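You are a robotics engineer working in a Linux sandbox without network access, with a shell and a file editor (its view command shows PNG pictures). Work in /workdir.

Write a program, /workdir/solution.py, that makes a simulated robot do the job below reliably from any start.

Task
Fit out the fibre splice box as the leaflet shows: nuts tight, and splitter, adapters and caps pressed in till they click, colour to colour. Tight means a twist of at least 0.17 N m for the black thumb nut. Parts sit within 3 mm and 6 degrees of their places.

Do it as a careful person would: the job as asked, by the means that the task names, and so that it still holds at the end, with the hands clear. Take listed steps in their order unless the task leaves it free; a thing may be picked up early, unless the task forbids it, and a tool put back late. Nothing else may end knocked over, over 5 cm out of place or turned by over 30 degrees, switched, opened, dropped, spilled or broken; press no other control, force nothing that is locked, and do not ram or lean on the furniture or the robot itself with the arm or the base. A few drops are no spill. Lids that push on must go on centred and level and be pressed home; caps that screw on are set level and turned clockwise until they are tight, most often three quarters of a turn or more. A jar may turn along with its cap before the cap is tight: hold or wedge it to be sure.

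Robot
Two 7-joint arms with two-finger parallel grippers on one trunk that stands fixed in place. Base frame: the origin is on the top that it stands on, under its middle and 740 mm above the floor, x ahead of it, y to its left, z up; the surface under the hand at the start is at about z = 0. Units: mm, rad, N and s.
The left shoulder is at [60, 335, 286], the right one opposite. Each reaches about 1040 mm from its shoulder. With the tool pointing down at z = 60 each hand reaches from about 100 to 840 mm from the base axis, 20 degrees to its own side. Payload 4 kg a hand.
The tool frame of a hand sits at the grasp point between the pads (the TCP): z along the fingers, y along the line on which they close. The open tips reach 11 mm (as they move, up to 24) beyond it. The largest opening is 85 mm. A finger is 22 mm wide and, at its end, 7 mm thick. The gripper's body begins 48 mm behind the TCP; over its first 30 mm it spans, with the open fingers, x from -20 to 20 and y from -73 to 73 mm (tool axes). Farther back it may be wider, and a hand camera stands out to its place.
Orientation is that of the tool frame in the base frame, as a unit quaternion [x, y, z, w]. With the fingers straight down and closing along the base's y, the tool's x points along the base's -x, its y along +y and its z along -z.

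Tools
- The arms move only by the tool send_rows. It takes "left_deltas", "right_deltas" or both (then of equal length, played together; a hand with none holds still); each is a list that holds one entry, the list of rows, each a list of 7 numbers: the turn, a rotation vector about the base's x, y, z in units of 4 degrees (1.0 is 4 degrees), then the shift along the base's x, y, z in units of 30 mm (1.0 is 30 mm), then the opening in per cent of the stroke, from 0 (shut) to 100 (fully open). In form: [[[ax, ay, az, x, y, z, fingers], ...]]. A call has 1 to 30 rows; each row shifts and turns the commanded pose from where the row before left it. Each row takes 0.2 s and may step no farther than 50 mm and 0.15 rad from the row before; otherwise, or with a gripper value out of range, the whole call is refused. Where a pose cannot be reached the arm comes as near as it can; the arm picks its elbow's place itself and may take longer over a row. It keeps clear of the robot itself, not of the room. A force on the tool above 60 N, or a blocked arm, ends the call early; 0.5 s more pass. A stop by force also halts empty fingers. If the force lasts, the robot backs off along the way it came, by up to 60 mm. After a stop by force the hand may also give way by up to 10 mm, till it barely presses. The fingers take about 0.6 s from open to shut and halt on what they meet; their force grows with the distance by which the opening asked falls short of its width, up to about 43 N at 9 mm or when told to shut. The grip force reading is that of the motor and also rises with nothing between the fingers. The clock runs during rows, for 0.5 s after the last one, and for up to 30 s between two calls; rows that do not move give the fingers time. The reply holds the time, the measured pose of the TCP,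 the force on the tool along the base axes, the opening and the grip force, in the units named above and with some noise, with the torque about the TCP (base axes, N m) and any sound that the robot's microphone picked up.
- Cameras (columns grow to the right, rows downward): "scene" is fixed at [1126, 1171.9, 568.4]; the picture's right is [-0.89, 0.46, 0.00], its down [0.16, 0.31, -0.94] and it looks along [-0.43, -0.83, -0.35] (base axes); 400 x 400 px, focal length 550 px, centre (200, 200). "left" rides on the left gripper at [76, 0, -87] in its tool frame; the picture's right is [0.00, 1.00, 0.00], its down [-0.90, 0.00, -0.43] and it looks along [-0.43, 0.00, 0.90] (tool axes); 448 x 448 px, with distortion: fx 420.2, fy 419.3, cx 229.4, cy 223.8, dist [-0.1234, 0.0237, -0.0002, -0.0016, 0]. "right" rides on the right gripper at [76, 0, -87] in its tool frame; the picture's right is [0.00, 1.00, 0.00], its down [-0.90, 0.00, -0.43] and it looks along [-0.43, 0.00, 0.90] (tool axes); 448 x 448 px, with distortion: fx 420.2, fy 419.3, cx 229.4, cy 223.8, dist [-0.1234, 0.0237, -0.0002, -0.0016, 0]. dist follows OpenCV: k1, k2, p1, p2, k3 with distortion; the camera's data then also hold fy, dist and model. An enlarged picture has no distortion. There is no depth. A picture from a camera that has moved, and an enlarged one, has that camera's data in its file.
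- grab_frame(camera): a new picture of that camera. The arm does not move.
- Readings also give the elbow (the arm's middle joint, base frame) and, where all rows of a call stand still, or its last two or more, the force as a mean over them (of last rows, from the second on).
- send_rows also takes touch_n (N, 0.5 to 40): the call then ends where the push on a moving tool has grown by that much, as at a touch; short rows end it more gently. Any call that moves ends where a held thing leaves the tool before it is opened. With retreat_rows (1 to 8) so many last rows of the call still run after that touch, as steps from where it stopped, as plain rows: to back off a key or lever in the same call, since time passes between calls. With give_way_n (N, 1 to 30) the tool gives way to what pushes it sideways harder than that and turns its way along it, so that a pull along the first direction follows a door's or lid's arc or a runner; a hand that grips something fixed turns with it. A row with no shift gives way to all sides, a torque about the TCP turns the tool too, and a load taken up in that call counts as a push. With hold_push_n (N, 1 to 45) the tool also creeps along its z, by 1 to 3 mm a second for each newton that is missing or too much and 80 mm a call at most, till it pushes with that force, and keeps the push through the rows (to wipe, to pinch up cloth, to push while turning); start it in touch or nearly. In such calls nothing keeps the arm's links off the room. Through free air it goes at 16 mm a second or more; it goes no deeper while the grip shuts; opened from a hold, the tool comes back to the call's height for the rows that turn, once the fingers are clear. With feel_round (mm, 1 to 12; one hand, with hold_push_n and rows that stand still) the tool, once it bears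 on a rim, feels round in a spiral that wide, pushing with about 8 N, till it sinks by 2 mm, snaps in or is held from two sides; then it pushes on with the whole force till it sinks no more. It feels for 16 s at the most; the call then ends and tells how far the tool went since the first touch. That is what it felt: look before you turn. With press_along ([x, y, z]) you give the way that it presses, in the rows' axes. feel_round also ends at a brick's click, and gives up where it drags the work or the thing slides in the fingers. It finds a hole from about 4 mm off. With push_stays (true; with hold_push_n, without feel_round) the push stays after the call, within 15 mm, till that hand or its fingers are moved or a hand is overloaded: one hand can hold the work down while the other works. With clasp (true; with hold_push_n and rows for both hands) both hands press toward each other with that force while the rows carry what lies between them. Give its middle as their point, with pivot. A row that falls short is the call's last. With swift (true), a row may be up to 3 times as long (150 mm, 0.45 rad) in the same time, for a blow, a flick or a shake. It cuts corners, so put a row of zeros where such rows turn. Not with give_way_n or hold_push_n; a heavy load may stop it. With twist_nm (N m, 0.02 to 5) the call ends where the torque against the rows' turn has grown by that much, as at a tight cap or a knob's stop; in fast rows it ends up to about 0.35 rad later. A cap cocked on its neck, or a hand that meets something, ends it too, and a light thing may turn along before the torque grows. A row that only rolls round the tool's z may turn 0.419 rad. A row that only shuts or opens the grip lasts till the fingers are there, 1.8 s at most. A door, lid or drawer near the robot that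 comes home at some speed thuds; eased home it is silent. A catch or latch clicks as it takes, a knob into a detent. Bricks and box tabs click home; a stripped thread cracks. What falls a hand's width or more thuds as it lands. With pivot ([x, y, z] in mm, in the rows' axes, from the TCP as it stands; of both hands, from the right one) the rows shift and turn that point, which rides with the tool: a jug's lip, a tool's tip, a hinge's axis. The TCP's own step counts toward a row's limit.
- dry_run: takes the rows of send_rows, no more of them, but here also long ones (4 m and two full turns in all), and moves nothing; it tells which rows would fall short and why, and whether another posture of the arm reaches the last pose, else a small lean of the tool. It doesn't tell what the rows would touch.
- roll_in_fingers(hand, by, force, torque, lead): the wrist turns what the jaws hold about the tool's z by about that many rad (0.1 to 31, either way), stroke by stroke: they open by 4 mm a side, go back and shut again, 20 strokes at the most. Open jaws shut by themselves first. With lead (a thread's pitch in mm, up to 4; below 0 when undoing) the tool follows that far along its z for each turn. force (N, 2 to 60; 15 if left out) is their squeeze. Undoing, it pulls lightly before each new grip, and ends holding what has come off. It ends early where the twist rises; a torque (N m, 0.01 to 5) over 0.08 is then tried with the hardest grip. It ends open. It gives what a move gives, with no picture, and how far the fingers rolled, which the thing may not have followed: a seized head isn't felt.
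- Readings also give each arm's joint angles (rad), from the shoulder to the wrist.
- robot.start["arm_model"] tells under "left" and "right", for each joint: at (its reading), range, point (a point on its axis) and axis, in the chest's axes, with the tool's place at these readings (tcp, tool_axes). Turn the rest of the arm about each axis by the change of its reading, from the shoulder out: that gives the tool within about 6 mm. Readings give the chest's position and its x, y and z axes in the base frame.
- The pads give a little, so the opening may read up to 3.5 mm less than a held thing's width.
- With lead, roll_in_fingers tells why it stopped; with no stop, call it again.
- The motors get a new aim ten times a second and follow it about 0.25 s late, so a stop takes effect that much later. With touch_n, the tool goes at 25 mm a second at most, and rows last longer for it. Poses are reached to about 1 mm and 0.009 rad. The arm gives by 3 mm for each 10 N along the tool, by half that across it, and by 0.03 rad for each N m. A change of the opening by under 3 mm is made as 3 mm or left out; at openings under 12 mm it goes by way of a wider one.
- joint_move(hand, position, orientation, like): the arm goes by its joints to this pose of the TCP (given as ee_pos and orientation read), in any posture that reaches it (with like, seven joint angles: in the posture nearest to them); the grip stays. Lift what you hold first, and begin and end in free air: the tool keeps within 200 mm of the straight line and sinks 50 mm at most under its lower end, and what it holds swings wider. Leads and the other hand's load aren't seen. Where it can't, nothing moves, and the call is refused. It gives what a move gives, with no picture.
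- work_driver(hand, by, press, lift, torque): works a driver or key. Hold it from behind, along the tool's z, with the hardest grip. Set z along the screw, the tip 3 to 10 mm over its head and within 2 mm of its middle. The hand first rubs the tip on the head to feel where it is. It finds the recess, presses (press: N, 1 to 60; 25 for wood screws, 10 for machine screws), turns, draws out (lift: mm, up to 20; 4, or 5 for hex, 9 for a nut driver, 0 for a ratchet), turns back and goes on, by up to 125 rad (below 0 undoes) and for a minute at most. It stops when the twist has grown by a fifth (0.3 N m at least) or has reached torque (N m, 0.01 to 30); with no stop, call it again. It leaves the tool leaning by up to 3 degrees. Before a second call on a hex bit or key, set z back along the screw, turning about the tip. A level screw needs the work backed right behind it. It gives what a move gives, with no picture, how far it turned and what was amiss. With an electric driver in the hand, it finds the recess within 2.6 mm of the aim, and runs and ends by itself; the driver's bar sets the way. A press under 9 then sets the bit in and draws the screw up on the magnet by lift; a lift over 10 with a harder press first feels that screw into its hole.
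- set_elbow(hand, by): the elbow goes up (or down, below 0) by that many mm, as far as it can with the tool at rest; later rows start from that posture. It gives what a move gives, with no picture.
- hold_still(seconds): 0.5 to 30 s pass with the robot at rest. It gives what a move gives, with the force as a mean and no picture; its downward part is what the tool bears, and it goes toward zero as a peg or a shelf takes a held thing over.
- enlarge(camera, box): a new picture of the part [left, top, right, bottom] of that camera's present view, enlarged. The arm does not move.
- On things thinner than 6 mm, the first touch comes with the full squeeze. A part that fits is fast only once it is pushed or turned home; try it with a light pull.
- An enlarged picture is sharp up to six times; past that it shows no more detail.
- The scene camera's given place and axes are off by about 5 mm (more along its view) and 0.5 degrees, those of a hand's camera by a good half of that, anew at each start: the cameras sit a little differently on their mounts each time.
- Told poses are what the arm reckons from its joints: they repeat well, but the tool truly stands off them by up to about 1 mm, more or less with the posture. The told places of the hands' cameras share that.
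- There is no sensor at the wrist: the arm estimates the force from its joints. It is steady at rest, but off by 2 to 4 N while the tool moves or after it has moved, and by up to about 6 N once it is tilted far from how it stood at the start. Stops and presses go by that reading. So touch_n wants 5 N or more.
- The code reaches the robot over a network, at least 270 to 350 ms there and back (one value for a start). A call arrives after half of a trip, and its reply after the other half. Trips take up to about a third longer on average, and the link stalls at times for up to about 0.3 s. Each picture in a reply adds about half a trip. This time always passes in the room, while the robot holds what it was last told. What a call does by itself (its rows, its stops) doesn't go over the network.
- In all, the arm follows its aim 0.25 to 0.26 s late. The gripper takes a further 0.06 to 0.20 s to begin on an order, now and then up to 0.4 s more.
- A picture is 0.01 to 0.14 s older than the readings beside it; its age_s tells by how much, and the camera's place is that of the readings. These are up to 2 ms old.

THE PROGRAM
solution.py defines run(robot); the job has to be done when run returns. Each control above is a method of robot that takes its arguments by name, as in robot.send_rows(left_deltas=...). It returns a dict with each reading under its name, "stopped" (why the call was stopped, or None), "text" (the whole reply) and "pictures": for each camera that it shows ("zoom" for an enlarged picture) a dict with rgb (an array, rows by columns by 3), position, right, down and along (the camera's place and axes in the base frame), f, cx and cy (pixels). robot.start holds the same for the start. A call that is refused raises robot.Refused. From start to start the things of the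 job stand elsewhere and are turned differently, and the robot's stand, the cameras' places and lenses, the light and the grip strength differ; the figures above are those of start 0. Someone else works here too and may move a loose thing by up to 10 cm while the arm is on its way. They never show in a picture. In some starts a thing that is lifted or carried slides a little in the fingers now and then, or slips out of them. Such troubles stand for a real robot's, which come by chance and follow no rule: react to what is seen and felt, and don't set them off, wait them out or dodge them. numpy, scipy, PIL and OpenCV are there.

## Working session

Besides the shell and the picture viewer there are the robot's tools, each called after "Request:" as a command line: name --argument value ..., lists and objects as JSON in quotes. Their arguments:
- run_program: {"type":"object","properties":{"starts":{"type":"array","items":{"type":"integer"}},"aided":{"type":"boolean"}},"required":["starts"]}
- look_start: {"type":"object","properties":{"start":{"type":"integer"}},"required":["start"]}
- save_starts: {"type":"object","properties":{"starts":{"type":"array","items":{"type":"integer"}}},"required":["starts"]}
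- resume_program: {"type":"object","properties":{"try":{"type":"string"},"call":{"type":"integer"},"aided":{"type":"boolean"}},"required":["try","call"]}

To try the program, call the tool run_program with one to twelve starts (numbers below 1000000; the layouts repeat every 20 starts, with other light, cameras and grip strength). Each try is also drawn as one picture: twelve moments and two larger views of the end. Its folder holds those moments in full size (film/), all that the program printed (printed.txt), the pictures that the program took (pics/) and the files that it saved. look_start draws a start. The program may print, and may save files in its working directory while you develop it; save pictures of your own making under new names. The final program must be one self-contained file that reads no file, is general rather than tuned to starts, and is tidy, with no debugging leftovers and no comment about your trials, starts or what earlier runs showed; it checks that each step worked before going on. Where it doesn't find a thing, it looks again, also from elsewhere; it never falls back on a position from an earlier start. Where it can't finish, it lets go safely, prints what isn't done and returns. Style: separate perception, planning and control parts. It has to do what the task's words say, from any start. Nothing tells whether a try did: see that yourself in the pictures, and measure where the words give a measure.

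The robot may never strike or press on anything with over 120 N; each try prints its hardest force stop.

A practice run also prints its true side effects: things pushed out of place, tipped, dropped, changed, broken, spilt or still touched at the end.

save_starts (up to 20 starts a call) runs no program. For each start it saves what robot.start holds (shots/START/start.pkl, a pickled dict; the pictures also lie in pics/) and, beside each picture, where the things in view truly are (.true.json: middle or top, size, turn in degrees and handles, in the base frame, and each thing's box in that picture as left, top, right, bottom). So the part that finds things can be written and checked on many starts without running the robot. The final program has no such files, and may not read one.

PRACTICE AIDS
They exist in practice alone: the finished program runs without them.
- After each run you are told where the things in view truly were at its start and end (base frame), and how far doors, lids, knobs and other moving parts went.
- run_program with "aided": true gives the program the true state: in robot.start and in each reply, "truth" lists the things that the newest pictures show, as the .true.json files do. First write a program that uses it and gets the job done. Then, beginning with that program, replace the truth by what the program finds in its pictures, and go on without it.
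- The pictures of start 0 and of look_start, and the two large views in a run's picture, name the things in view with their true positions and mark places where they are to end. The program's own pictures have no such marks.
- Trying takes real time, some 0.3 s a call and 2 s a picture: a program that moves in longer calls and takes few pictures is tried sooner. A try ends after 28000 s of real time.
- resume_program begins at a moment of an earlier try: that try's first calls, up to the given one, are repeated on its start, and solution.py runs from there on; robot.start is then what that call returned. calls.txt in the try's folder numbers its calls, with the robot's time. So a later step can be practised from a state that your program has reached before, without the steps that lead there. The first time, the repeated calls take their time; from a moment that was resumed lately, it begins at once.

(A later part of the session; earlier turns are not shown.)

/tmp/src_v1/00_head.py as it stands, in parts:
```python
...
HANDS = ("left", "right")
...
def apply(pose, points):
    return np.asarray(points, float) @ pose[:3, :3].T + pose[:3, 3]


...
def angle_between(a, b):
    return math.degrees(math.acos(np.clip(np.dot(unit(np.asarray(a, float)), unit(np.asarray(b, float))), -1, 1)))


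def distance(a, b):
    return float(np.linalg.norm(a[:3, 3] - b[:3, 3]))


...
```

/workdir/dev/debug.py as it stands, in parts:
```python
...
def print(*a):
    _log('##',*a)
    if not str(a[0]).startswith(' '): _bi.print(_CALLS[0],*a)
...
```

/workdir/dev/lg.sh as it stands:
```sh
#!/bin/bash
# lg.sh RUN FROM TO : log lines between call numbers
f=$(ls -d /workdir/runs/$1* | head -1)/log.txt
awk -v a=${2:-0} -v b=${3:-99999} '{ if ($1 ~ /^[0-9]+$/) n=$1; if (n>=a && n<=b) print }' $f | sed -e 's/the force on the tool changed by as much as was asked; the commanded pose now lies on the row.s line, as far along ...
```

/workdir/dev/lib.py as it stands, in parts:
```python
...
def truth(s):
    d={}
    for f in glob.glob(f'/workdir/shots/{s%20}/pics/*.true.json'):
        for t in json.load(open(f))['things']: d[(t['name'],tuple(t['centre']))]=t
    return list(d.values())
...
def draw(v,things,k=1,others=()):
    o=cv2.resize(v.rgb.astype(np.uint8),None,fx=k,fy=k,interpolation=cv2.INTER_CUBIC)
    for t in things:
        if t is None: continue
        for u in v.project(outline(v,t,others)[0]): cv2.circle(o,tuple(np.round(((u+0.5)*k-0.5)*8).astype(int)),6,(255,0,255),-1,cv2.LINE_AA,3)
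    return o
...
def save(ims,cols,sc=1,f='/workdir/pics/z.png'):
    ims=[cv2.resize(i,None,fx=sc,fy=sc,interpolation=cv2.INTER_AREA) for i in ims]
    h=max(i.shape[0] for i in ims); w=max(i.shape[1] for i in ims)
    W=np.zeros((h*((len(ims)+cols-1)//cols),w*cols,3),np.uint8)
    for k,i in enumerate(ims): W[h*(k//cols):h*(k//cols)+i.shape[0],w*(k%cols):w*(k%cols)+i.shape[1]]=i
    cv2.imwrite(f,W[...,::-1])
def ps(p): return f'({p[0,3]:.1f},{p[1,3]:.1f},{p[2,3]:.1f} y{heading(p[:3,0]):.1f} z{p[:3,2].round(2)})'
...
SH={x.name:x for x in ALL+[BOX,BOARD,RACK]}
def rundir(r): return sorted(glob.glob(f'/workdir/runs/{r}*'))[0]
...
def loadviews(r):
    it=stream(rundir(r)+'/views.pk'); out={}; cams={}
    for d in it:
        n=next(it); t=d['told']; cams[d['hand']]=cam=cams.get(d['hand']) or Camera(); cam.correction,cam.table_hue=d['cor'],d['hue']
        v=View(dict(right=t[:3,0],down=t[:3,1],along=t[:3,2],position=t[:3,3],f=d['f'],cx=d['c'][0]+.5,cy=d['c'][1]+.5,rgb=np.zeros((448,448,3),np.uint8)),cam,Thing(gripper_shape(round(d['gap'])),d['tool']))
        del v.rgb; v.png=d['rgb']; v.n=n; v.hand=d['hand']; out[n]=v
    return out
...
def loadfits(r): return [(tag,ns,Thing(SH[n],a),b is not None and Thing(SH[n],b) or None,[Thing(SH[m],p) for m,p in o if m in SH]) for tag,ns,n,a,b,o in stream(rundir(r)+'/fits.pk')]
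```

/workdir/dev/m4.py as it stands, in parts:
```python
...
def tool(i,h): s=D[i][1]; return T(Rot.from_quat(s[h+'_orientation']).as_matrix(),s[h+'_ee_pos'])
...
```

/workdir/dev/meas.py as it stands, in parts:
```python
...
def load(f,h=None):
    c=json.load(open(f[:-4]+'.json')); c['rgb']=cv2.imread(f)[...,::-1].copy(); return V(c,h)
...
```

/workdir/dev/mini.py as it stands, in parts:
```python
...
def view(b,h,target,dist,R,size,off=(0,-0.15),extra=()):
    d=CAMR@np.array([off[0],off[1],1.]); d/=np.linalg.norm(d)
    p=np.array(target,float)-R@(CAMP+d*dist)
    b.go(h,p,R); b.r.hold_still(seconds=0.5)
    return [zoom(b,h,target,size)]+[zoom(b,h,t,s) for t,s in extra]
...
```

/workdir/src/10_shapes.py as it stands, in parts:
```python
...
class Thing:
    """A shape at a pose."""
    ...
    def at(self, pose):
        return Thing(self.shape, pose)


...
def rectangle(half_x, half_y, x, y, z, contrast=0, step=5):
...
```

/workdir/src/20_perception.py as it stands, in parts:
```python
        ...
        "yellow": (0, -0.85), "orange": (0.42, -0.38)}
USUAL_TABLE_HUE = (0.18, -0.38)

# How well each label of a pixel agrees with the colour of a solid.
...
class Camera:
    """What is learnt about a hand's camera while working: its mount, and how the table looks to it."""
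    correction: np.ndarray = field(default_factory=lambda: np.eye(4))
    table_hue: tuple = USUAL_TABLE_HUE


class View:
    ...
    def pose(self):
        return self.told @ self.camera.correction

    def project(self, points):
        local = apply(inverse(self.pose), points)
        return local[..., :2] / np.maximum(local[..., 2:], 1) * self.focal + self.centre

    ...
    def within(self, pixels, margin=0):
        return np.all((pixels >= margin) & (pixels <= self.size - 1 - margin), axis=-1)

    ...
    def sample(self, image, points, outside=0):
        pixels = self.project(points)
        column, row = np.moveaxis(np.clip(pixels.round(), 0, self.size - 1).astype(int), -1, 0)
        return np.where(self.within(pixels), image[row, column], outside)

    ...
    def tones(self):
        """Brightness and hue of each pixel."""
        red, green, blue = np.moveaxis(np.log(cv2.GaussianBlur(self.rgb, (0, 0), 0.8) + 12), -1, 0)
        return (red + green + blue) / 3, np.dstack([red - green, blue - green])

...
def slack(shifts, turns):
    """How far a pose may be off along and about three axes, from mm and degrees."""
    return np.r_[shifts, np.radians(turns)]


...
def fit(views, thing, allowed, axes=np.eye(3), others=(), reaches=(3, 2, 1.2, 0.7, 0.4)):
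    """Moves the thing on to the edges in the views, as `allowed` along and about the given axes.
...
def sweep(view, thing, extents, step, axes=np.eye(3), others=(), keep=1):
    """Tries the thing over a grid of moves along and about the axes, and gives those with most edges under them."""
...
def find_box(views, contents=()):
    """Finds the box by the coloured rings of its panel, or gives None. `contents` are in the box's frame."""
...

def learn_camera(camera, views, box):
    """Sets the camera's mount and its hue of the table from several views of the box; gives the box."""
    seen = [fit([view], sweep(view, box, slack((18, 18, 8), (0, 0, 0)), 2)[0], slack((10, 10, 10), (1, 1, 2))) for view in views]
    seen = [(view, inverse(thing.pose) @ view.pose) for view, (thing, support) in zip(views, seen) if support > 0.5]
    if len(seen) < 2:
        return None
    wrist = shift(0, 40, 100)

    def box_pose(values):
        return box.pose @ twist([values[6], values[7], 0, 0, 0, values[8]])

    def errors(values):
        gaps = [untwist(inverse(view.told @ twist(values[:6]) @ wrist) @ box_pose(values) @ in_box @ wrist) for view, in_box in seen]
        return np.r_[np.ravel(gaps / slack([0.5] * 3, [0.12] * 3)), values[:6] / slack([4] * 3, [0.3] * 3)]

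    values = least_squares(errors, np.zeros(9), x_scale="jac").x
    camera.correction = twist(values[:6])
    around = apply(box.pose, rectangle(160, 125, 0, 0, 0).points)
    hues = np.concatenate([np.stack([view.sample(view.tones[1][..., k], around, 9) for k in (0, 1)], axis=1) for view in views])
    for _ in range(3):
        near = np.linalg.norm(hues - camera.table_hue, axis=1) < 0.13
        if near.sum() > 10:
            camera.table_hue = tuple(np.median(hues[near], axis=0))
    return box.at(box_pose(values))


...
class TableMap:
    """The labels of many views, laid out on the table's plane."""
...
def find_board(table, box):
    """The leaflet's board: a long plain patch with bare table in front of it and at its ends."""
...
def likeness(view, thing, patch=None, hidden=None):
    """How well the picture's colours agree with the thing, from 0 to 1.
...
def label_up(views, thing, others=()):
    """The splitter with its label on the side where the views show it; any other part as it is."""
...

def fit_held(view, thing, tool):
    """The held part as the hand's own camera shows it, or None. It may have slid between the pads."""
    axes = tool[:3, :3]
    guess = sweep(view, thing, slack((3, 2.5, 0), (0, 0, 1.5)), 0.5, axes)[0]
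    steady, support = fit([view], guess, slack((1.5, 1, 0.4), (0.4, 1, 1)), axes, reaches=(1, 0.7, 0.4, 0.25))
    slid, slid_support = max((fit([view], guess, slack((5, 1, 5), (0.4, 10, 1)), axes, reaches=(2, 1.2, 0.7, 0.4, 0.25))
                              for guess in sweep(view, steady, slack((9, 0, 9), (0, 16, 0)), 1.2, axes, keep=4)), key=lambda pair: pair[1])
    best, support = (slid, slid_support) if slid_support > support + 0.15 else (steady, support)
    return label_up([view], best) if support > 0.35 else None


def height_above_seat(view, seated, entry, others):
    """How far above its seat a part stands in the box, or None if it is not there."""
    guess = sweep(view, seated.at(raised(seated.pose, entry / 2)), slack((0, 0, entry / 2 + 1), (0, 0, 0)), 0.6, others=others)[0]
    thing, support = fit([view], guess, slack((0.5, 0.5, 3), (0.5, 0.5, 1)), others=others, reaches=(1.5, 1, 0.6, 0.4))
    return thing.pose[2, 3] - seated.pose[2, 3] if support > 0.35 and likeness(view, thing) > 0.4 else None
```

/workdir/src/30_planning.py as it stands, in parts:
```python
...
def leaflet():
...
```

```bash
cd /workdir && sed -n '565,590p;650,675p;718,741p;790,835p' runs/017_start5/log.txt | sed -e 's/the force on the tool changed by as much as was asked; the commanded pose now lies on the row.s line, as far along as the tool got/TOUCH/' | cut -c1-200
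```

```text
     fit fit_held* 344 [ 0.8 -0.5  2. ] [1.8 2.9 0.1] support 0.85 
     fit fit_held* 344 [ 1.9 -1.2  4.3] [3.7 5.9 0.1] support 0.86 
     fit fit_held* 344 [-1.2  0.8 -2.7] [-0.2 -0.1 -0. ] support 0.89 
   held 344 [0.  0.2 0.2] [-0.1 -0.1 -1.6]
     fit measure_box 345 [-0.1  0.1 -0.1] [-0. -0.  0.] support 0.89 
346 936s l 3  [569.1, -11.7, 79.7] F [0.3, 0.0, 1.5] gap 13.6 38.9
      err [-0.1  0.4 -0.7] [-0.1 -0.   0.4]
347 939s l 11 {'touch_n': 8} [569.3, -12.2, 71.0] F [1.0, 0.8, 0.4] gap 13.6 38.8 stopped in row 9 (left hand): TOUCH
      err [ 0.1 -0.1  8.4] [-0.1 -0.  -0. ]
348 940s l 3  [569.4, -12.6, 69.7] F [-1.4, 2.6, 8.2] gap 13.6 39.0
      err [ 0.2 -0.5  4.4] [-0.   0.1 -0. ]
349 942s l 3  [569.2, -12.3, 68.3] F [-3.9, 3.9, 15.0] gap 13.6 38.5
      err [ 0.  -0.2  8.8] [ 0.1  0.  -0. ]
350 943s l 3  [569.5, -12.4, 67.2] F [-5.9, 3.0, 21.7] gap 13.6 38.6
      err [ 0.3 -0.3 13.6] [ 0.  -0.2 -0. ]
351 944s l 3  [569.2, -12.4, 63.4] F [-9.0, 6.0, 26.0] gap 13.6 39.0 heard: snap
      err [ 0.  -0.3 15.7] [ 0.  -0.1 -0. ]
352 946s l 2  [569.2, -12.4, 63.4] F [-0.5, -0.3, 1.7] gap 13.6 39.1
      err [ 0.  -0.3 -0. ] [-0.1 -0.  -0. ]
353 947s l 1  [569.1, -12.3, 63.3] F [-0.6, -0.2, 1.5] gap 22.3 0.0
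      err [-0.1 -0.2 -0.1] [-0.1 -0.  -0. ]
354 948s l 4  [569.0, -12.1, 137.2] F [0.4, 0.4, 1.2] gap 22.3 0.0
      err [-0.2 -0.   0.2] [-0.1 -0.  -0. ]
     fit measure_box 355 [-0.2  0.1 -0.4] [-0.  0.  0.] support 0.91 
     fit height_above_seat 355 [-0.  -0.3 -0.6] [ 0.1 -0.1 -0.1] support 0.38 like 0.85
##   seated blue adapter True 9.6
     fit fit_held* 388 [0.9 0.6 2.2] [ 0.1 -0.1  0.1] support 0.91 
     fit fit_held* 388 [2.9 1.7 5.6] [-1.6  2.8 -0. ] support 0.95 
     fit fit_held* 388 [-1.1 -0.6 -2.4] [ 1.8 -3.1 -0. ] support 0.86 
   held 388 [-0.1 -0.1  0. ] [ 0.1 -0.   1.5]
     fit measure_box 389 [ 0.2  0.2 -0.2] [-0.  0. -0.] support 0.92 
390 1010s r 3  [568.8, 35.3, 79.2] F [-0.2, 0.2, 0.5] gap 13.6 38.9
      err [ 0.1 -0.2 -0.1] [0.  0.  0.2]
391 1013s r 11 {'touch_n': 8} [568.4, 35.6, 70.3] F [0.0, 1.5, 2.5] gap 13.6 38.6 stopped in row 9 (right hand): TOUCH
      err [-0.3  0.1  8.5] [0.  0.  0.2]
392 1014s r 3  [568.4, 35.7, 70.2] F [-2.3, -0.4, 9.8] gap 13.6 38.6
      err [-0.3  0.2  4.7] [0.  0.  0.2]
393 1016s r 3  [568.5, 35.7, 67.4] F [-3.8, -1.0, 14.1] gap 13.6 38.9
      err [-0.2  0.2  7.1] [-0.1  0.1  0.2]
394 1017s r 3  [568.7, 35.8, 66.3] F [-6.3, -3.0, 21.3] gap 13.6 38.4
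      err [ 0.   0.3 11.8] [-0.1  0.1  0.2]
395 1019s r 3  [568.0, 35.5, 61.8] F [-11.1, -5.9, 23.9] gap 13.6 39.0 heard: snap
      err [-0.7  0.  13.2] [-0.1 -0.   0.2]
396 1020s r 2  [568.1, 35.5, 61.8] F [-4.0, -1.0, 4.8] gap 13.6 38.8
      err [-0.6  0.   0. ] [-0.1  0.1  0.2]
397 1021s r 1  [568.6, 35.4, 61.2] F [-0.3, 1.4, 0.7] gap 22.3 0.0
      err [-0.1 -0.1 -0.6] [-0.1  0.1  0.2]
398 1023s r 5  [568.3, 35.3, 136.8] F [-1.0, -0.2, -0.8] gap 22.3 0.0
      err [-0.4 -0.2 -0.2] [0.  0.  0.2]
     fit measure_box 399 [-0.  -0.2 -0.1] [-0.  0. -0.] support 0.90 
     fit height_above_seat 399 [-0.   0.  -0.5] [ 0.1 -0.1 -0.2] support 0.76 like 0.94
##   seated green adapter True 0.1
     fit fit_held* 425 [ 0.8 -0.5  2. ] [-0.2 -0.3  0.1] support 0.91 
     fit fit_held* 425 [-1.2  0.7 -2.8] [-0.1 -0.3  0. ] support 0.88 
     fit fit_held* 425 [ 2.9 -1.6  5.5] [1.6 2.8 0.1] support 0.92 
   held 425 [-0.1 -0.2  0.3] [ 0.   0.7 -0.1]
     fit measure_box 426 [ 0.5  0.1 -0.4] [-0.  -0.   0.4] support 0.87 
427 1078s l 3  [568.2, 83.5, 80.1] F [0.7, -0.4, 1.3] gap 13.6 38.9
      err [-0.8 -0.3  0.1] [ 0.  -0.1  0.1]
428 1081s l 11 {'touch_n': 8} [568.3, 83.7, 68.3] F [0.5, 1.2, 1.4] gap 13.6 38.6 stopped in row 10 (left hand): TOUCH
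      err [-0.7 -0.1  5.8] [ 0.  -0.1  0.1]
429 1083s l 3  [568.3, 83.7, 68.3] F [-2.2, 2.7, 9.6] gap 13.6 38.8
      err [-0.7 -0.1  5.3] [ 0.  -0.1  0.1]
430 1084s l 3  [568.8, 83.6, 65.2] F [-4.0, 2.3, 13.8] gap 13.6 39.3
      err [-0.2 -0.2  7.4] [ 0.  -0.1  0.1]
431 1086s l 3  [568.7, 83.6, 63.3] F [-6.2, 5.3, 21.0] gap 13.6 38.8 heard: snap
      err [-0.3 -0.2 11.4] [ 0.  -0.1  0.1]
432 1087s l 2  [568.7, 83.6, 63.3] F [0.2, 1.7, 2.5] gap 13.6 38.8
      err [-0.3 -0.2  0. ] [ 0.  -0.3  0.1]
433 1088s l 1  [568.7, 83.6, 63.3] F [0.4, 1.5, 2.3] gap 22.3 0.0
      err [-0.3 -0.2  0. ] [ 0.  -0.3  0.1]
434 1090s l 4  [568.8, 83.8, 137.7] F [-0.4, 1.0, 2.0] gap 22.3 0.0
      err [-0.2 -0.   0.7] [ 0.  -0.3  0.1]
     fit measure_box 435 [-0.2  0.2 -0.3] [-0. -0. -0.] support 0.82 
     fit height_above_seat 435 [-0.1  0.4 -0.2] [0.  0.2 0.1] support 0.42 like 0.85
##   seated red adapter True 8.2
      err [ 0.3 -0.1 -0.5] [-0.   0.1 -0.1]
464 1142s r 11 {'touch_n': 8} [568.4, 131.9, 70.7] F [-1.9, 1.4, 1.4] gap 13.9 38.4 stopped in row 10 (right hand): TOUCH
      err [-0.2  0.4  8.7] [ 0.   0.  -0.1]
465 1144s r 3  [568.4, 131.9, 70.7] F [-4.1, -1.0, 8.2] gap 13.9 39.5
      err [-0.2  0.4  5.3] [-0.   0.1 -0.1]
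466 1145s r 3  [569.0, 132.6, 68.4] F [-3.0, -1.2, 12.2] gap 13.9 39.0
      err [0.4 1.1 8.8] [ 0.2 -0.  -0.1]
467 1146s r 3  [569.9, 133.4, 68.0] F [-4.2, -2.7, 18.6] gap 13.9 38.8
      err [ 1.3  1.9 14.3] [ 0.4 -0.2 -0.1]
468 1148s r 3  [570.0, 133.5, 67.8] F [-6.0, -4.1, 25.7] gap 13.9 38.7
      err [ 1.4  2.  19.9] [ 0.4 -0.4 -0.2]
469 1149s r 3  [570.1, 133.6, 67.7] F [-8.9, -6.8, 33.8] gap 13.9 38.7
      err [ 1.5  2.1 25.7] [ 0.4 -0.4 -0.2]
470 1151s r 3  [570.2, 133.6, 67.6] F [-11.2, -9.0, 40.2] gap 13.9 38.8
      err [ 1.6  2.1 31.5] [ 0.4 -0.3 -0.2]
471 1152s r 4  [569.8, 133.1, 67.8] F [3.0, 3.4, 0.9] gap 13.9 38.7
      err [1.2 1.6 0.2] [ 0.4 -0.2 -0.1]
472 1154s r 1  [568.5, 131.3, 67.7] F [1.0, 1.2, 0.2] gap 22.3 0.0
      err [-0.1 -0.2  0.1] [-0.   0.1 -0.1]
473 1155s r 3  [567.8, 131.6, 110.4] F [1.3, 1.3, -0.3] gap 22.3 0.1
      err [-0.3  0.3  0.1] [ 0.  -0.1 -0.1]
474 1156s r 1  [567.9, 131.5, 110.5] F [1.2, 1.6, -0.2] gap 0.0 31.1
      err [-0.   0.   0.1] [ 0.  -0.1 -0. ]
475 1160s r 17 {'touch_n': 8} [568.4, 131.1, 78.2] F [1.3, 1.4, 0.2] gap 0.0 31.0 stopped in row 16 (right hand): TOUCH
      err [ 0.3 -0.2  6.9] [ 0.  -0.  -0.1]
476 1162s r 3  [568.5, 131.3, 78.1] F [-1.3, -1.0, 8.0] gap 0.0 29.3
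      err [ 0.4 -0.   5.7] [ 0.  -0.1 -0.1]
477 1163s r 3  [568.5, 131.4, 78.1] F [-2.7, -2.2, 15.6] gap 0.0 29.1
      err [ 0.4  0.1 11.6] [ 0.2 -0.3 -0.1]
478 1164s r 3  [568.6, 131.5, 78.0] F [-5.7, -4.8, 23.4] gap 0.0 28.9
      err [ 0.5  0.2 17.4] [ 0.2 -0.3 -0.2]
479 1166s r 3  [568.7, 131.7, 77.9] F [-7.8, -7.0, 30.1] gap 0.0 28.9
      err [ 0.6  0.4 23.1] [ 0.2 -0.3 -0.2]
480 1167s r 3  [568.9, 132.0, 77.8] F [-10.7, -9.7, 38.2] gap 0.0 29.5
      err [ 0.8  0.7 28.9] [ 0.4 -0.3 -0.2]
481 1169s r 3  [569.1, 132.1, 77.7] F [-12.4, -11.2, 44.2] gap 0.0 28.6
      err [ 1.   0.8 33.8] [ 0.4 -0.4 -0.1]
482 1170s r 5  [567.8, 131.0, 78.1] F [0.5, 0.7, 3.7] gap 0.0 28.4
      err [-0.3 -0.3  0.4] [ 0.  -0.1 -0.1]
483 1172s r 3  [567.3, 131.5, 109.5] F [0.7, 0.8, -0.1] gap 0.0 31.8
      err [-0.8  0.2 -0.8] [ 0.  -0.1 -0.1]
484 1173s r 3  [567.5, 131.0, 137.0] F [-2.5, 1.7, 0.0] gap 0.0 31.0
      err [-0.2 -0.4  0. ] [ 0.  -0.1  0. ]
     fit measure_box 485 [0.2 0.2 0. ] [0. 0. 0.] support 0.94 
     fit height_above_seat 485 [-0.3  0.2 -1.8] [-0.   0.1 -0. ] support 0.61 like 0.93
##   seated yellow adapter False -1.2
```

```bash
cd /workdir && head -3 runs/017_start4/calls.txt | cut -c1-200; sed -n '495,501p' runs/017_start4/calls.txt | cut -c1-200; sed -n '461,466p' runs/017_start5/calls.txt | cut -c1-200; grep -l "yellow adapter" runs/01[3-6]*/log.txt; grep -h "yellow adapter" runs/01[3-6]*/log.txt | cut -c1-120 | head; python3 - <<'E'
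import pickle
s=pickle.load(open('/workdir/shots/0/start.pkl','rb'))
print(s.keys()); 
import pprint; pprint.pprint(s['arm_model']['right'])
E
```

```text
1 1.1 s send_rows
2 2.4 s send_rows
3 2.8 s dry_run
495 1230.4 s enlarge
496 1231.2 s enlarge
497 1232.8 s send_rows
498 1235.4 s send_rows
499 1236.9 s send_rows
500 1238.3 s send_rows
501 1239.8 s send_rows
461 1137.0 s enlarge
462 1137.8 s enlarge
463 1139.4 s send_rows
464 1142.2 s send_rows
465 1143.6 s send_rows
466 1145.0 s send_rows
runs/014_start0/log.txt
runs/015_start0/log.txt
runs/015_start1/log.txt
   stock 18 [('yellow cap', [601.0, 239.0, 8.0]), ('green cap', [433.0, 306.0, 8.0]), ('blue cap', [506.0, 359.0, 8.0]),
   stock 18 [('green cap', [433.0, 306.0, 8.0]), ('yellow cap', [601.0, 239.0, 8.0]), ('blue cap', [507.0, 359.0, 8.0]),
   stock 18 [('cover', [257.0, -345.0, 2.0]), ('grommet', [428.0, 87.0, 13.0]), ('green cap', [375.0, 257.0, 8.0]), ('th
## yellow adapter
   recognise [277, 280] yellow adapter (622.2,123.9,11.3 y152.5 z[ 0.46  0.89 -0.  ]) [ 0.5  1.2 -0.9] [-0.   0.  -0.9]
dict_keys(['stopped', 'text', 'clock', 'left_ee_pos', 'left_orientation', 'left_wrist_force', 'left_torque', 'left_finger_gap', 'left_grip_force', 'left_joint angles', 'left_elbow', 'right_ee_pos', 'right_orientation', 'right_wrist_force', 'right_torque', 'right_finger_gap', 'right_grip_force', 'right_joint angles', 'right_elbow', 'chest position', 'chest axes', 'pictures', 'arm_model'])
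{'at': [-0.42412, 0.58975, -1.10916, 1.49959, 0.53233, 1.38073, 2.42339],
 'axis': [[0.0, 0.0, 1.0],
          [0.4115, 0.9114, 0.0],
          [-0.5069, 0.2288, -0.8311],
          [-0.495, 0.7121, 0.498],
          [-0.74, -0.6458, 0.1879],
          [-0.6576, 0.7534, -0.0007],
          [-0.0012, -0.0001, 1.0]],
 'point': [[60.0, -330.0, -128.3],
           [57.8, -334.9, 0.0],
           [161.8, -388.9, 174.9],
           [265.3, -432.5, 352.9],
           [416.4, -293.3, 316.9],
           [494.7, -224.8, 297.0],
           [494.7, -224.6, 129.6]],
 'range': [[-3.05433, 3.05433],
           [-2.19911, 2.19911],
           [-3.05433, 3.05433],
           [0.03491, 2.53073],
           [-3.05433, 3.05433],
           [-2.04204, 2.04204],
           [-3.05433, 3.05433]],
 'slides': [False, False, False, False, False, False, False],
 'tcp': [494.9, -224.6, -12.5],
 'tool_axes': [[-1.0, 0.0007, -0.0012],
               [0.0007, 1.0, 0.0001],
               [0.0012, 0.0001, -1.0]]}
```

```bash
cd /workdir && cat > dev/x_press.py <<'E'
import numpy as np
from scipy.spatial.transform import Rotation
np.set_printoptions(precision=2,suppress=True,linewidth=200)
def run(robot):
    h='right'; r=robot.start
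    print([k for k in r if not k.startswith(('left','right'))])
    p0=np.array(r[h+'_ee_pos']); q0=Rotation.from_quat(r[h+'_orientation']); aim=np.zeros(3)
    def go(d,n=2,g=0):
        nonlocal aim
        d=np.array(d,float); aim+=d
        r=robot.send_rows(**{h+'_deltas':[[[0,0,0,*(d/n/30).tolist(),g]]*n]})
        F=np.array(r[h+'_wrist_force'])
        print('aim',aim,'pos',np.array(r[h+'_ee_pos'])-p0,'rot',(Rotation.from_quat(r[h+'_orientation'])*q0.inv()).as_rotvec(degrees=True),'F',F,'T',np.array(r[h+'_torque']),r[h+'_finger_gap'],'SNAP' if 'snap' in r['text'] else '',r['stopped'] or '')
        return F,'snap' in r['text']
    print(p0,r[h+'_joint angles'])
    F,s=go([0,0,0]); F0=np.zeros(3)
    for k in range(14):
        F,s=go([*(0.3*(F-F0)[:2]),-3])
        if s or F[2]>48: break
    go(-aim*[1,1,0]+[0,0,r[h+'_ee_pos'][2]-p0[2]-aim[2]-8.5])
E
cp dev/x_press.py solution.py
```

```text
(no output)
```

Request:
resume_program --try "017_start4" --call 498

```text
start 4: the program ran to its end; ended at 1247 s after 9 calls; force stops 0; side effects: sb yellow adapter is still touched; picture: runs/018_start4/film.png
truly, at the start (base frame, mm): splice box base middle [512.0, -18.0, 35.0], turned 91.0 degrees; cable grommet middle [600.0, 281.0, 13.0], turned -8.0 degrees; cable grommet middle [426.0, 354.0, 13.0], turned -17.0 degrees; slack fibre drum middle [329.0, -23.0, 13.0], turned 55.0 degrees; blue splice cassette middle [543.0, -273.0, 6.0], turned 83.0 degrees; orange splice cassette middle [438.0, -270.0, 6.0], turned 100.0 degrees; green splice cassette middle [636.0, -265.0, 6.0], turned 93.0 degrees; cassette cover middle [256.0, -309.0, 9.0], turned -177.0 degrees; blue bulkhead adapter middle [689.0, 321.0, 12.0], turned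 116.0 degrees; blue sealing cap middle [666.0, 424.0, 9.0], turned 162.0 degrees; green bulkhead adapter middle [453.0, 298.0, 12.0], turned 110.0 degrees; green sealing cap middle [424.0, 418.0, 9.0], turned 7.0 degrees; red bulkhead adapter middle [531.0, 345.0, 12.0], turned -160.0 degrees; red sealing cap middle [450.0, 232.0, 9.0], turned 102.0 degrees; yellow bulkhead adapter middle [591.0, 349.0, 12.0], turned -2.0 degrees; yellow sealing cap middle [531.0, 151.0, 9.0], turned 66.0 degrees
truly, at the end (base frame, mm): splice box base middle [512.0, -18.0, 35.0], turned 91.0 degrees; cable grommet middle [534.0, -146.0, 19.0], turned 90.0 degrees; cable grommet middle [531.0, 110.0, 19.0], turned -89.0 degrees; slack fibre drum middle [525.0, -78.0, 19.0], turned 11.0 degrees; blue splice cassette middle [461.0, -18.0, 26.0], turned 91.0 degrees; orange splice cassette middle [461.0, -19.0, 38.0], turned 91.0 degrees; green splice cassette middle [461.0, -18.0, 50.0], turned 91.0 degrees; cassette cover middle [460.0, -20.0, 65.0], turned 91.0 degrees; blue bulkhead adapter middle [577.0, -90.0, 32.0], turned -148.0 degrees; blue sealing cap middle [666.0, 424.0, 9.0], turned 162.0 degrees; green bulkhead adapter middle [577.0, -41.0, 32.0], turned -146.0 degrees; green sealing cap middle [424.0, 418.0, 9.0], turned 7.0 degrees; red bulkhead adapter middle [576.0, 7.0, 32.0], turned -148.0 degrees; red sealing cap middle [450.0, 232.0, 9.0], turned 102.0 degrees; yellow bulkhead adapter middle [575.0, 54.0, 32.0], turned -148.0 degrees; yellow sealing cap middle [531.0, 151.0, 9.0], turned 66.0 degrees
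['stopped', 'text', 'clock', 'chest position', 'chest axes', 'stopped in row 9 (right hand)', 'pictures', 'arm_model']
[575.5  54.6  71. ] [0.831, 1.044, 0.487, 0.979, -0.449, 1.22, 0.159]
aim [0. 0. 0.] pos [0.  0.  0.2] rot [0. 0. 0.] F [-0.9 -0.5  1. ] T [ 0.07 -0.11 -0.01] 13.6  
aim [-0.27 -0.15 -3.  ] pos [-0.1 -0.1  0.2] rot [ 0.14 -0.08  0.11] F [-1. -1.  5.] T [ 0.22 -0.05 -0.01] 13.6  
aim [-0.57 -0.45 -6.  ] pos [-0.1 -0.2 -1.6] rot [ 0.14 -0.08  0.11] F [-2.4 -1.   6. ] T [ 0.16 -0.22 -0.03] 13.6  
aim [-1.29 -0.75 -9.  ] pos [-0.1 -0.2 -2. ] rot [ 0.14 -0.08  0.11] F [-3.7 -2.   9.6] T [ 0.13 -0.18 -0.05] 13.6  
aim [ -2.4   -1.35 -12.  ] pos [-0.3 -0.3 -2.7] rot [ 0.35 -0.38 -0.  ] F [-2.3 -1.7 12.6] T [ 0.17 -0.19 -0.05] 13.6  
aim [ -3.09  -1.86 -15.  ] pos [-0.4 -0.4 -3.1] rot [ 0.35 -0.38  0.11] F [-2.5 -1.2 14.3] T [ 0.12 -0.19 -0.07] 13.6  
aim [ -3.84  -2.22 -18.  ] pos [-0.7 -0.4 -3.9] rot [ 0.52 -0.57  0.11] F [-1.8 -1.1 17.7] T [ 0.15 -0.03 -0.06] 13.6  
aim [ -4.38  -2.55 -21.  ] pos [-0.9 -0.6 -8. ] rot [ 0.41 -0.6   0.11] F [-0.1 -1.2 17.2] T [ 0.29 -0.03 -0.07] 13.6 SNAP 
aim [ 0.   0.  -8.5] pos [-0.7 -0.4 -8. ] rot [0.   0.   0.11] F [-2.5 -0.7  2.6] T [ 0.36 -0.23 -0.04] 13.6
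```

```bash
cd /workdir; grep -n "yellow adapter\|Trouble" runs/017_start7/log.txt | cut -c1-220 | head -12; cd dev; cat > a.py <<'E'
from lib import *
for s in range(20):
    T=truth(s)
    odd=[(t['name'],t['centre']) for t in T if ('adapter' in t['name'] and abs(t['centre'][2]-12)>0.6) or ('cap' in t['name'] and abs(t['centre'][2]-9)>0.6) or ('grommet' in t['name'] and abs(t['centre'][2]-13)>0.6) or ('splice cassette' in t['name'] and abs(t['centre'][2]-6)>0.6) or ('drum' in t['name'] and abs(t['centre'][2]-13)>0.6)]
    print(s,odd)
print(truth(7)[0])
E
python3 a.py
```

```text
49:   stock [7, 10, 13, 16, 19, 24, 27, 30, 33, 36] 18 [('grommet', [642.0, 361.0, 13.0]), ('thumb nut', [526.0, 286.0, 7.0]), ('green cap', [632.0, 236.0, 8.0]), ('yellow cap', [419.0, 373.0, 8.0]), ('drum', [636.0, 3.0
681:## Trouble: there is no way to take hold of the yellow adapter
684:## Trouble: there is no way to take hold of the yellow adapter
687:## Trouble: there is no way to take hold of the yellow adapter
690:## Trouble: there is no way to take hold of the yellow adapter
693:## Trouble: there is no way to take hold of the yellow adapter
696:## Trouble: there is no way to take hold of the yellow adapter
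698:## Trouble: the right arm out of reach
700:## Trouble: the right arm out of reach
0 []
1 []
2 []
3 []
4 []
5 []
6 []
7 []
8 []
9 []
10 []
11 []
12 []
13 []
14 []
15 []
16 []
17 []
18 []
19 []
{'name': 'splice box base', 'centre': [469.0, -21.0, 35.0], 'size': [260.0, 190.0, 69.0], 'yaw': 85.0, 'tilt': 0, 'foot_top_z': [0.0, 69.0], 'box': [-9, 55, 180, 283]}
```

```bash
cd /workdir && W=200 dev/lg.sh 017_start7 405 430 | grep -v "err " | tail -22; cd dev; cat > a.py <<'E'
from lib import *
print([t for t in truth(7) if 'yellow bulk' in t['name']])
print([ (s,t['name'],t['tilt'],t['centre']) for s in range(20) for t in truth(s) if t['tilt'] not in (0,90)])
st=pickle.load(open(glob.glob(rundir('017_start7')+'/stock*.pk')[0],'rb'))
for n,p in st:
    if n in('yellow adapter','rack','box'): print(n,ps(p))
V=loadviews('017_start7'); ims=[]
th=[Thing(SH[n],p) for n,p in st if n in('yellow adapter','rack')]
for n,v in V.items():
    if n>48: break
    u=v.project(th[0].pose[:3,3])
    if v.within(u,30):
        im=draw(v,th,4); x,y=(u*4).astype(int); im=np.pad(im,((200,200),(200,200),(0,0)))[y+50:y+350,x+50:x+350]; ims.append(im); print(n)
save(ims,4)
E
python3 a.py
```

```text
417 1082s r 4  [535.5, -2.8, 138.3] F [0.6, 0.1, 0.3] gap 22.3 0.1
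     fit measure_box 418 [ 0.2 -0.1  0.1] [-0.  0.  0.] support 0.87 
     fit height_above_seat 418 [ 0.   0.1 -0.5] [ 0.1 -0.   0.1] support 0.57 like 0.96
##   seated red adapter True -1.1
## Trouble: there is no way to take hold of the yellow adapter
419 1084s r 4  [536.4, -2.4, 192.9] F [-0.6, -0.4, 1.8] gap 22.3 0.0
## Trouble: there is no way to take hold of the yellow adapter
420 1086s r 4  [536.7, -1.9, 248.0] F [0.1, 0.2, -1.2] gap 22.3 0.0
## Trouble: there is no way to take hold of the yellow adapter
421 1088s r 4  [538.2, -2.0, 302.4] F [0.5, 1.4, 0.9] gap 22.3 0.1
## Trouble: there is no way to take hold of the yellow adapter
422 1090s r 4  [538.7, -1.5, 357.5] F [-0.1, 1.2, 0.6] gap 22.3 0.2
## Trouble: there is no way to take hold of the yellow adapter
423 1092s r 4  [538.7, -1.8, 410.7] F [-0.9, 0.7, -0.4] gap 22.3 0.1
## Trouble: there is no way to take hold of the yellow adapter
424 1094s r 4  [539.5, -3.1, 423.0] F [-1.6, -0.2, -0.2] gap 22.3 0.1 right hand out of reach, approached as far as the arm can: row 1 (row 1: joint 6 at its end (1 is at the shoulder); short by 8.0 m
## Trouble: the right arm out of reach
425 1095s r 4  [538.6, -3.5, 426.5] F [-1.3, 0.1, -0.4] gap 22.3 0.1 right hand out of reach, approached as far as the arm can: row 1 (row 1: joint 6 at its end (1 is at the shoulder); short by 15.0 m
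## Trouble: the right arm out of reach
426 1096s l 3  [469.6, 480.5, 320.9] F [-0.7, -0.8, -0.5] gap 38.0 0.1
428 1100s r 13  [470.0, -480.0, 319.6] F [-0.1, 1.0, 0.7] gap 22.3 0.0
real 997 cpu 83
[{'name': 'yellow bulkhead adapter', 'centre': [507.0, 215.0, 12.0], 'size': [24.0, 24.0, 35.0], 'yaw': 48.0, 'tilt': 90, 'foot_top_z': [-4.0, 28.0], 'box': [274, 196, 311, 232]}]
[]
yellow adapter (501.0,209.3,12.3 y-133.0 z[-0.73  0.68  0.  ])
box (469.2,-20.8,0.0 y84.7 z[0. 0. 1.])
rack (509.9,180.3,-0.1 y-0.1 z[0. 0. 1.])
10
13
47
```

View /workdir/pics/z.png

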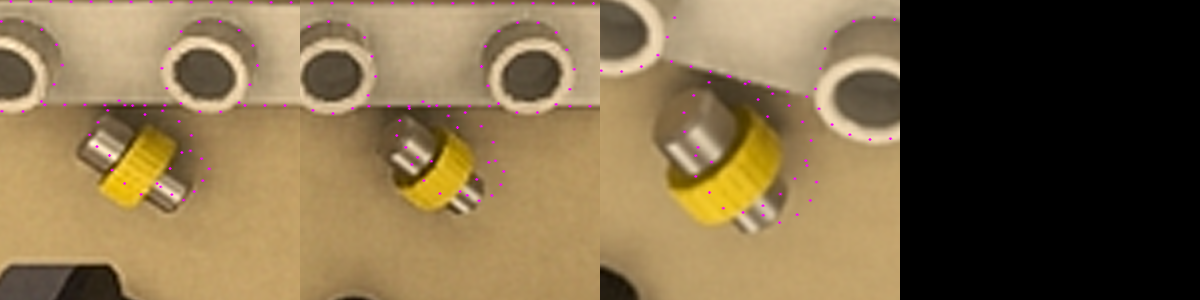

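```bash
cd /workdir && python3 - <<'E'
import re
def sub(f,a,b,n=1):
    s=open(f).read(); assert s.count(a)>=1,(f,a); assert n!=1 or s.count(a)==1,(f,a,s.count(a)); open(f,'w').write(s.replace(a,b))
P='src/20_perception.py'
sub(P,'USUAL_TABLE_HUE = (0.18, -0.38)\n','')
sub(P,'table_hue: tuple = USUAL_TABLE_HUE','table_hue: tuple = (0, 0)')
sub(P,'''def learn_camera(camera, views, box):
    """Sets the camera's mount and its hue of the table from several views of the box; gives the box."""''',
'''def table_hue(views):
    """The commonest hue in front of the robot, which is that of the table."""
    points = np.array([(x, y, 0) for x in range(300, 700, 10) for y in range(-400, 400, 10)])
    hues = np.concatenate([np.stack([view.sample(view.tones[1][..., k], points, np.nan) for k in (0, 1)], axis=1) for view in views])
    hues = hues[~np.isnan(hues[:, 0])]
    commonest = hues[cKDTree(hues).query_ball_point(hues, 0.04, return_length=True).argmax()]
    return tuple(np.median(hues[np.linalg.norm(hues - commonest, axis=1) < 0.1], axis=0))


def learn_mount(camera, views, box):
    """Sets the camera's mount from several views of the box; gives the box, or None."""''')
s=open(P).read(); a=s.index('    around = apply(box.pose, rectangle(160'); b=s.index('    return box.at(box_pose(values))'); open(P,'w').write(s[:a]+s[b:])
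s=open(P).read(); a=s.index('def fit_held'); s=s[:a]+'''def fit_held(view, thing, tool):
    """The held part as the hand's own camera shows it, or None. One view cannot tell its depth along the fingers."""
    axes = tool[:3, :3]
    guess = sweep(view, thing, slack((3, 2.5, 0), (0, 0, 1.5)), 0.5, axes)[0]
    found, support = fit([view], guess, slack((1.5, 1, 0.4), (0.4, 2, 1)), axes, reaches=(1, 0.7, 0.4, 0.25))
    return label_up([view], found) if support > 0.35 else None


def displacement(before, after):
    """About how far a part's rim has moved, leaving aside turns that it does not show."""
    tilt = angle_between(before.pose[:3, 2], after.pose[:3, 2])
    return distance(before.pose, after.pose) + before.shape.radius * math.radians(min(tilt, 180 - tilt))


def is_on_seat(view, seated, others):
    thing, support = fit([view], seated, slack((0.7, 0.7, 1), (0.5, 0.5, 1)), others=others, reaches=(2, 1.2, 0.7, 0.4))
    return support > 0.4 and likeness(view, thing) > 0.4 and distance(thing.pose, seated.pose) < 2.5
'''
open(P,'w').write(s)
E
cd dev; cat > a.py <<'E'
from lib import *
for r in ['017_start%d'%k for k in (2,3,4,5,6,7)]:
    V=loadviews(r); sv=[v for n,v in V.items() if n<40][:10]
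    for h in HANDS:
        vs=[v for v in sv if v.hand==h]; old=vs[0].camera.table_hue; t=time.time(); new=table_hue(vs); print(r,h,np.round(old,2),np.round(new,2),round(time.time()-t,2))
    for v in sv: v.camera.table_hue=table_hue([w for w in sv if w.hand==v.hand])
    box=find_box(sv); T=TableMap(sv); b=find_board(T,box); print('  board',b and ps(b.pose))
E
python3 a.py
```

```text
017_start2 left [ 0.17 -0.37] [ 0.18 -0.37] 0.07
017_start2 right [ 0.18 -0.38] [ 0.18 -0.35] 0.06
  board (279.0,104.0,0.0 y-46.5 z[0. 0. 1.])
017_start3 left [ 0.22 -0.41] [ 0.22 -0.41] 0.07
017_start3 right [ 0.18 -0.38] [ 0.35 -0.47] 0.06
  board (306.0,11.0,0.0 y-3.5 z[0. 0. 1.])
017_start4 left [ 0.25 -0.39] [ 0.25 -0.39] 0.08
017_start4 right [ 0.13 -0.34] [ 0.13 -0.33] 0.09
  board (267.0,29.0,0.0 y-2.5 z[0. 0. 1.])
017_start5 left [ 0.15 -0.36] [ 0.15 -0.36] 0.06
017_start5 right [ 0.18 -0.39] [ 0.17 -0.38] 0.07
  board (270.0,-10.0,0.0 y5.5 z[0. 0. 1.])
017_start6 left [ 0.23 -0.4 ] [ 0.23 -0.4 ] 0.07
017_start6 right [ 0.19 -0.37] [ 0.19 -0.37] 0.06
  board (279.0,47.0,0.0 y2.0 z[0. 0. 1.])
017_start7 left [ 0.18 -0.39] [ 0.18 -0.39] 0.07
017_start7 right [ 0.17 -0.36] [ 0.17 -0.37] 0.06
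  board (273.0,-40.0,0.0 y4.5 z[0. 0. 1.])
```

```bash
cd /workdir/dev; cat > b.py <<'E'
from lib import *
steps=leaflet()
for r in ['017_start%d'%k for k in (4,5,6,7)]:
    V=loadviews(r); F=loadfits(r); out=[]; k=0
    for i,(tag,ns,a,b,o) in enumerate(F):
        if tag!='height_above_seat': continue
        box=o[0]; v=V[ns[0]]; st=steps[k]; assert st.shape is a.shape
        def m(st,others):
            seated=Thing(st.shape,box.pose@st.seat)
            thing, support = fit([v], seated, slack((0.7, 0.7, 1), (0.5, 0.5, 1)), others=others, reaches=(2, 1.2, 0.7, 0.4))
            return f'{support:.2f} {likeness(v,thing):.2f} {distance(thing.pose,seated.pose):.1f} {"Y" if is_on_seat(v,seated,others) else "n"}'
        print(r[-1],ns[0],st.shape.name.ljust(16),m(st,o),' | next',steps[min(k+1,17)].shape.name.ljust(16),m(steps[min(k+1,17)],o+[Thing(st.shape,box.pose@st.seat)])); k+=1
E
python3 b.py
```

```text
4 97 blue cassette    0.89 0.85 1.0 Y  | next orange cassette  0.19 0.00 0.9 n
4 116 orange cassette  0.90 0.82 0.8 Y  | next green cassette   0.27 0.00 1.0 n
4 136 green cassette   0.90 0.82 0.9 Y  | next cover            0.46 0.05 1.1 n
4 157 cover            0.95 0.94 0.6 Y  | next thumb nut        0.07 0.05 0.6 n
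4 183 thumb nut        0.89 0.89 0.3 Y  | next thumb nut        0.18 0.25 0.2 n
4 226 thumb nut        0.90 0.88 0.2 Y  | next drum             0.13 0.31 0.1 n
4 247 drum             0.78 0.94 0.7 Y  | next splitter         0.43 0.39 1.6 n
4 297 splitter         0.76 0.81 0.7 Y  | next grommet          0.00 0.00 0.0 n
4 328 grommet          0.87 0.99 1.2 Y  | next grommet          0.00 0.00 0.0 n
4 347 grommet          0.92 0.99 1.3 Y  | next blue adapter     0.00 0.00 0.0 n
4 383 blue adapter     0.65 0.97 0.5 Y  | next green adapter    0.15 0.46 0.3 n
4 427 green adapter    0.63 0.93 0.9 Y  | next red adapter      0.16 0.48 0.3 n
4 466 red adapter      0.75 0.96 0.5 Y  | next yellow adapter   0.15 0.44 0.4 n
4 519 yellow adapter   0.51 0.92 0.4 Y  | next blue cap         0.00 0.30 0.0 n
4 544 blue cap         0.71 0.99 0.7 Y  | next green cap        0.20 0.50 0.7 n
4 574 green cap        0.75 0.98 0.9 Y  | next red cap          0.23 0.37 0.4 n
4 597 red cap          0.71 0.98 1.1 Y  | next yellow cap       0.36 0.43 1.0 n
5 82 blue cassette    0.86 0.85 1.2 Y  | next orange cassette  0.18 0.00 0.9 n
5 102 orange cassette  0.90 0.84 0.8 Y  | next green cassette   0.23 0.00 1.3 n
5 121 green cassette   0.91 0.83 1.1 Y  | next cover            0.43 0.05 0.9 n
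5 140 cover            0.97 0.95 1.1 Y  | next thumb nut        0.10 0.38 0.4 n
5 166 thumb nut        0.77 0.93 0.1 Y  | next thumb nut        0.33 0.12 0.8 n
5 194 thumb nut        0.90 0.88 0.6 Y  | next drum             0.07 0.49 0.3 n
5 213 drum             0.71 0.94 0.9 Y  | next splitter         0.24 0.50 0.9 n
5 261 splitter         0.55 0.55 0.4 Y  | next grommet          0.00 0.00 0.0 n
5 283 grommet          0.67 0.99 0.6 Y  | next grommet          0.00 0.00 0.0 n
5 302 grommet          0.82 0.97 0.9 Y  | next blue adapter     0.00 0.00 0.0 n
5 355 blue adapter     0.63 0.97 0.3 Y  | next green adapter    0.09 0.48 0.2 n
5 399 green adapter    0.76 0.94 0.0 Y  | next red adapter      0.19 0.48 0.1 n
5 435 red adapter      0.65 0.96 0.2 Y  | next yellow adapter   0.09 0.44 0.4 n
5 485 yellow adapter   0.59 0.93 0.7 Y  | next blue cap         0.00 0.35 1.5 n
5 509 blue cap         0.63 0.99 0.9 Y  | next green cap        0.00 0.35 0.0 n
5 532 green cap        0.63 0.98 0.7 Y  | next red cap          0.23 0.29 0.8 n
5 556 red cap          0.70 0.97 0.6 Y  | next yellow cap       0.22 0.46 0.5 n
6 81 blue cassette    0.91 0.85 0.6 Y  | next orange cassette  0.19 0.00 0.6 n
6 101 orange cassette  0.97 0.84 0.7 Y  | next green cassette   0.21 0.00 1.1 n
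6 120 green cassette   0.92 0.82 0.9 Y  | next cover            0.28 0.06 1.2 n
7 82 blue cassette    0.87 0.86 1.1 Y  | next orange cassette  0.18 0.00 0.9 n
7 102 orange cassette  0.91 0.84 0.7 Y  | next green cassette   0.21 0.00 0.7 n
7 121 green cassette   0.89 0.83 1.1 Y  | next cover            0.43 0.06 1.1 n
7 140 cover            0.95 0.96 0.8 Y  | next thumb nut        0.13 0.38 0.4 n
7 168 thumb nut        0.87 0.91 0.3 Y  | next thumb nut        0.00 0.00 0.0 n
7 194 thumb nut        0.89 0.89 0.3 Y  | next drum             0.17 0.38 0.9 n
7 222 drum             0.78 0.94 0.7 Y  | next splitter         0.34 0.50 1.2 n
7 261 splitter         0.70 0.78 1.1 Y  | next grommet          0.00 0.00 0.0 n
7 282 grommet          0.87 0.98 1.0 Y  | next grommet          0.00 0.00 0.0 n
7 304 grommet          0.92 0.98 0.6 Y  | next blue adapter     0.00 0.00 0.0 n
7 344 blue adapter     0.53 0.96 0.8 Y  | next green adapter    0.00 0.45 0.1 n
7 382 green adapter    0.80 0.94 0.5 Y  | next red adapter      0.14 0.50 0.5 n
7 418 red adapter      0.63 0.96 0.6 Y  | next yellow adapter   0.20 0.51 0.5 n
```

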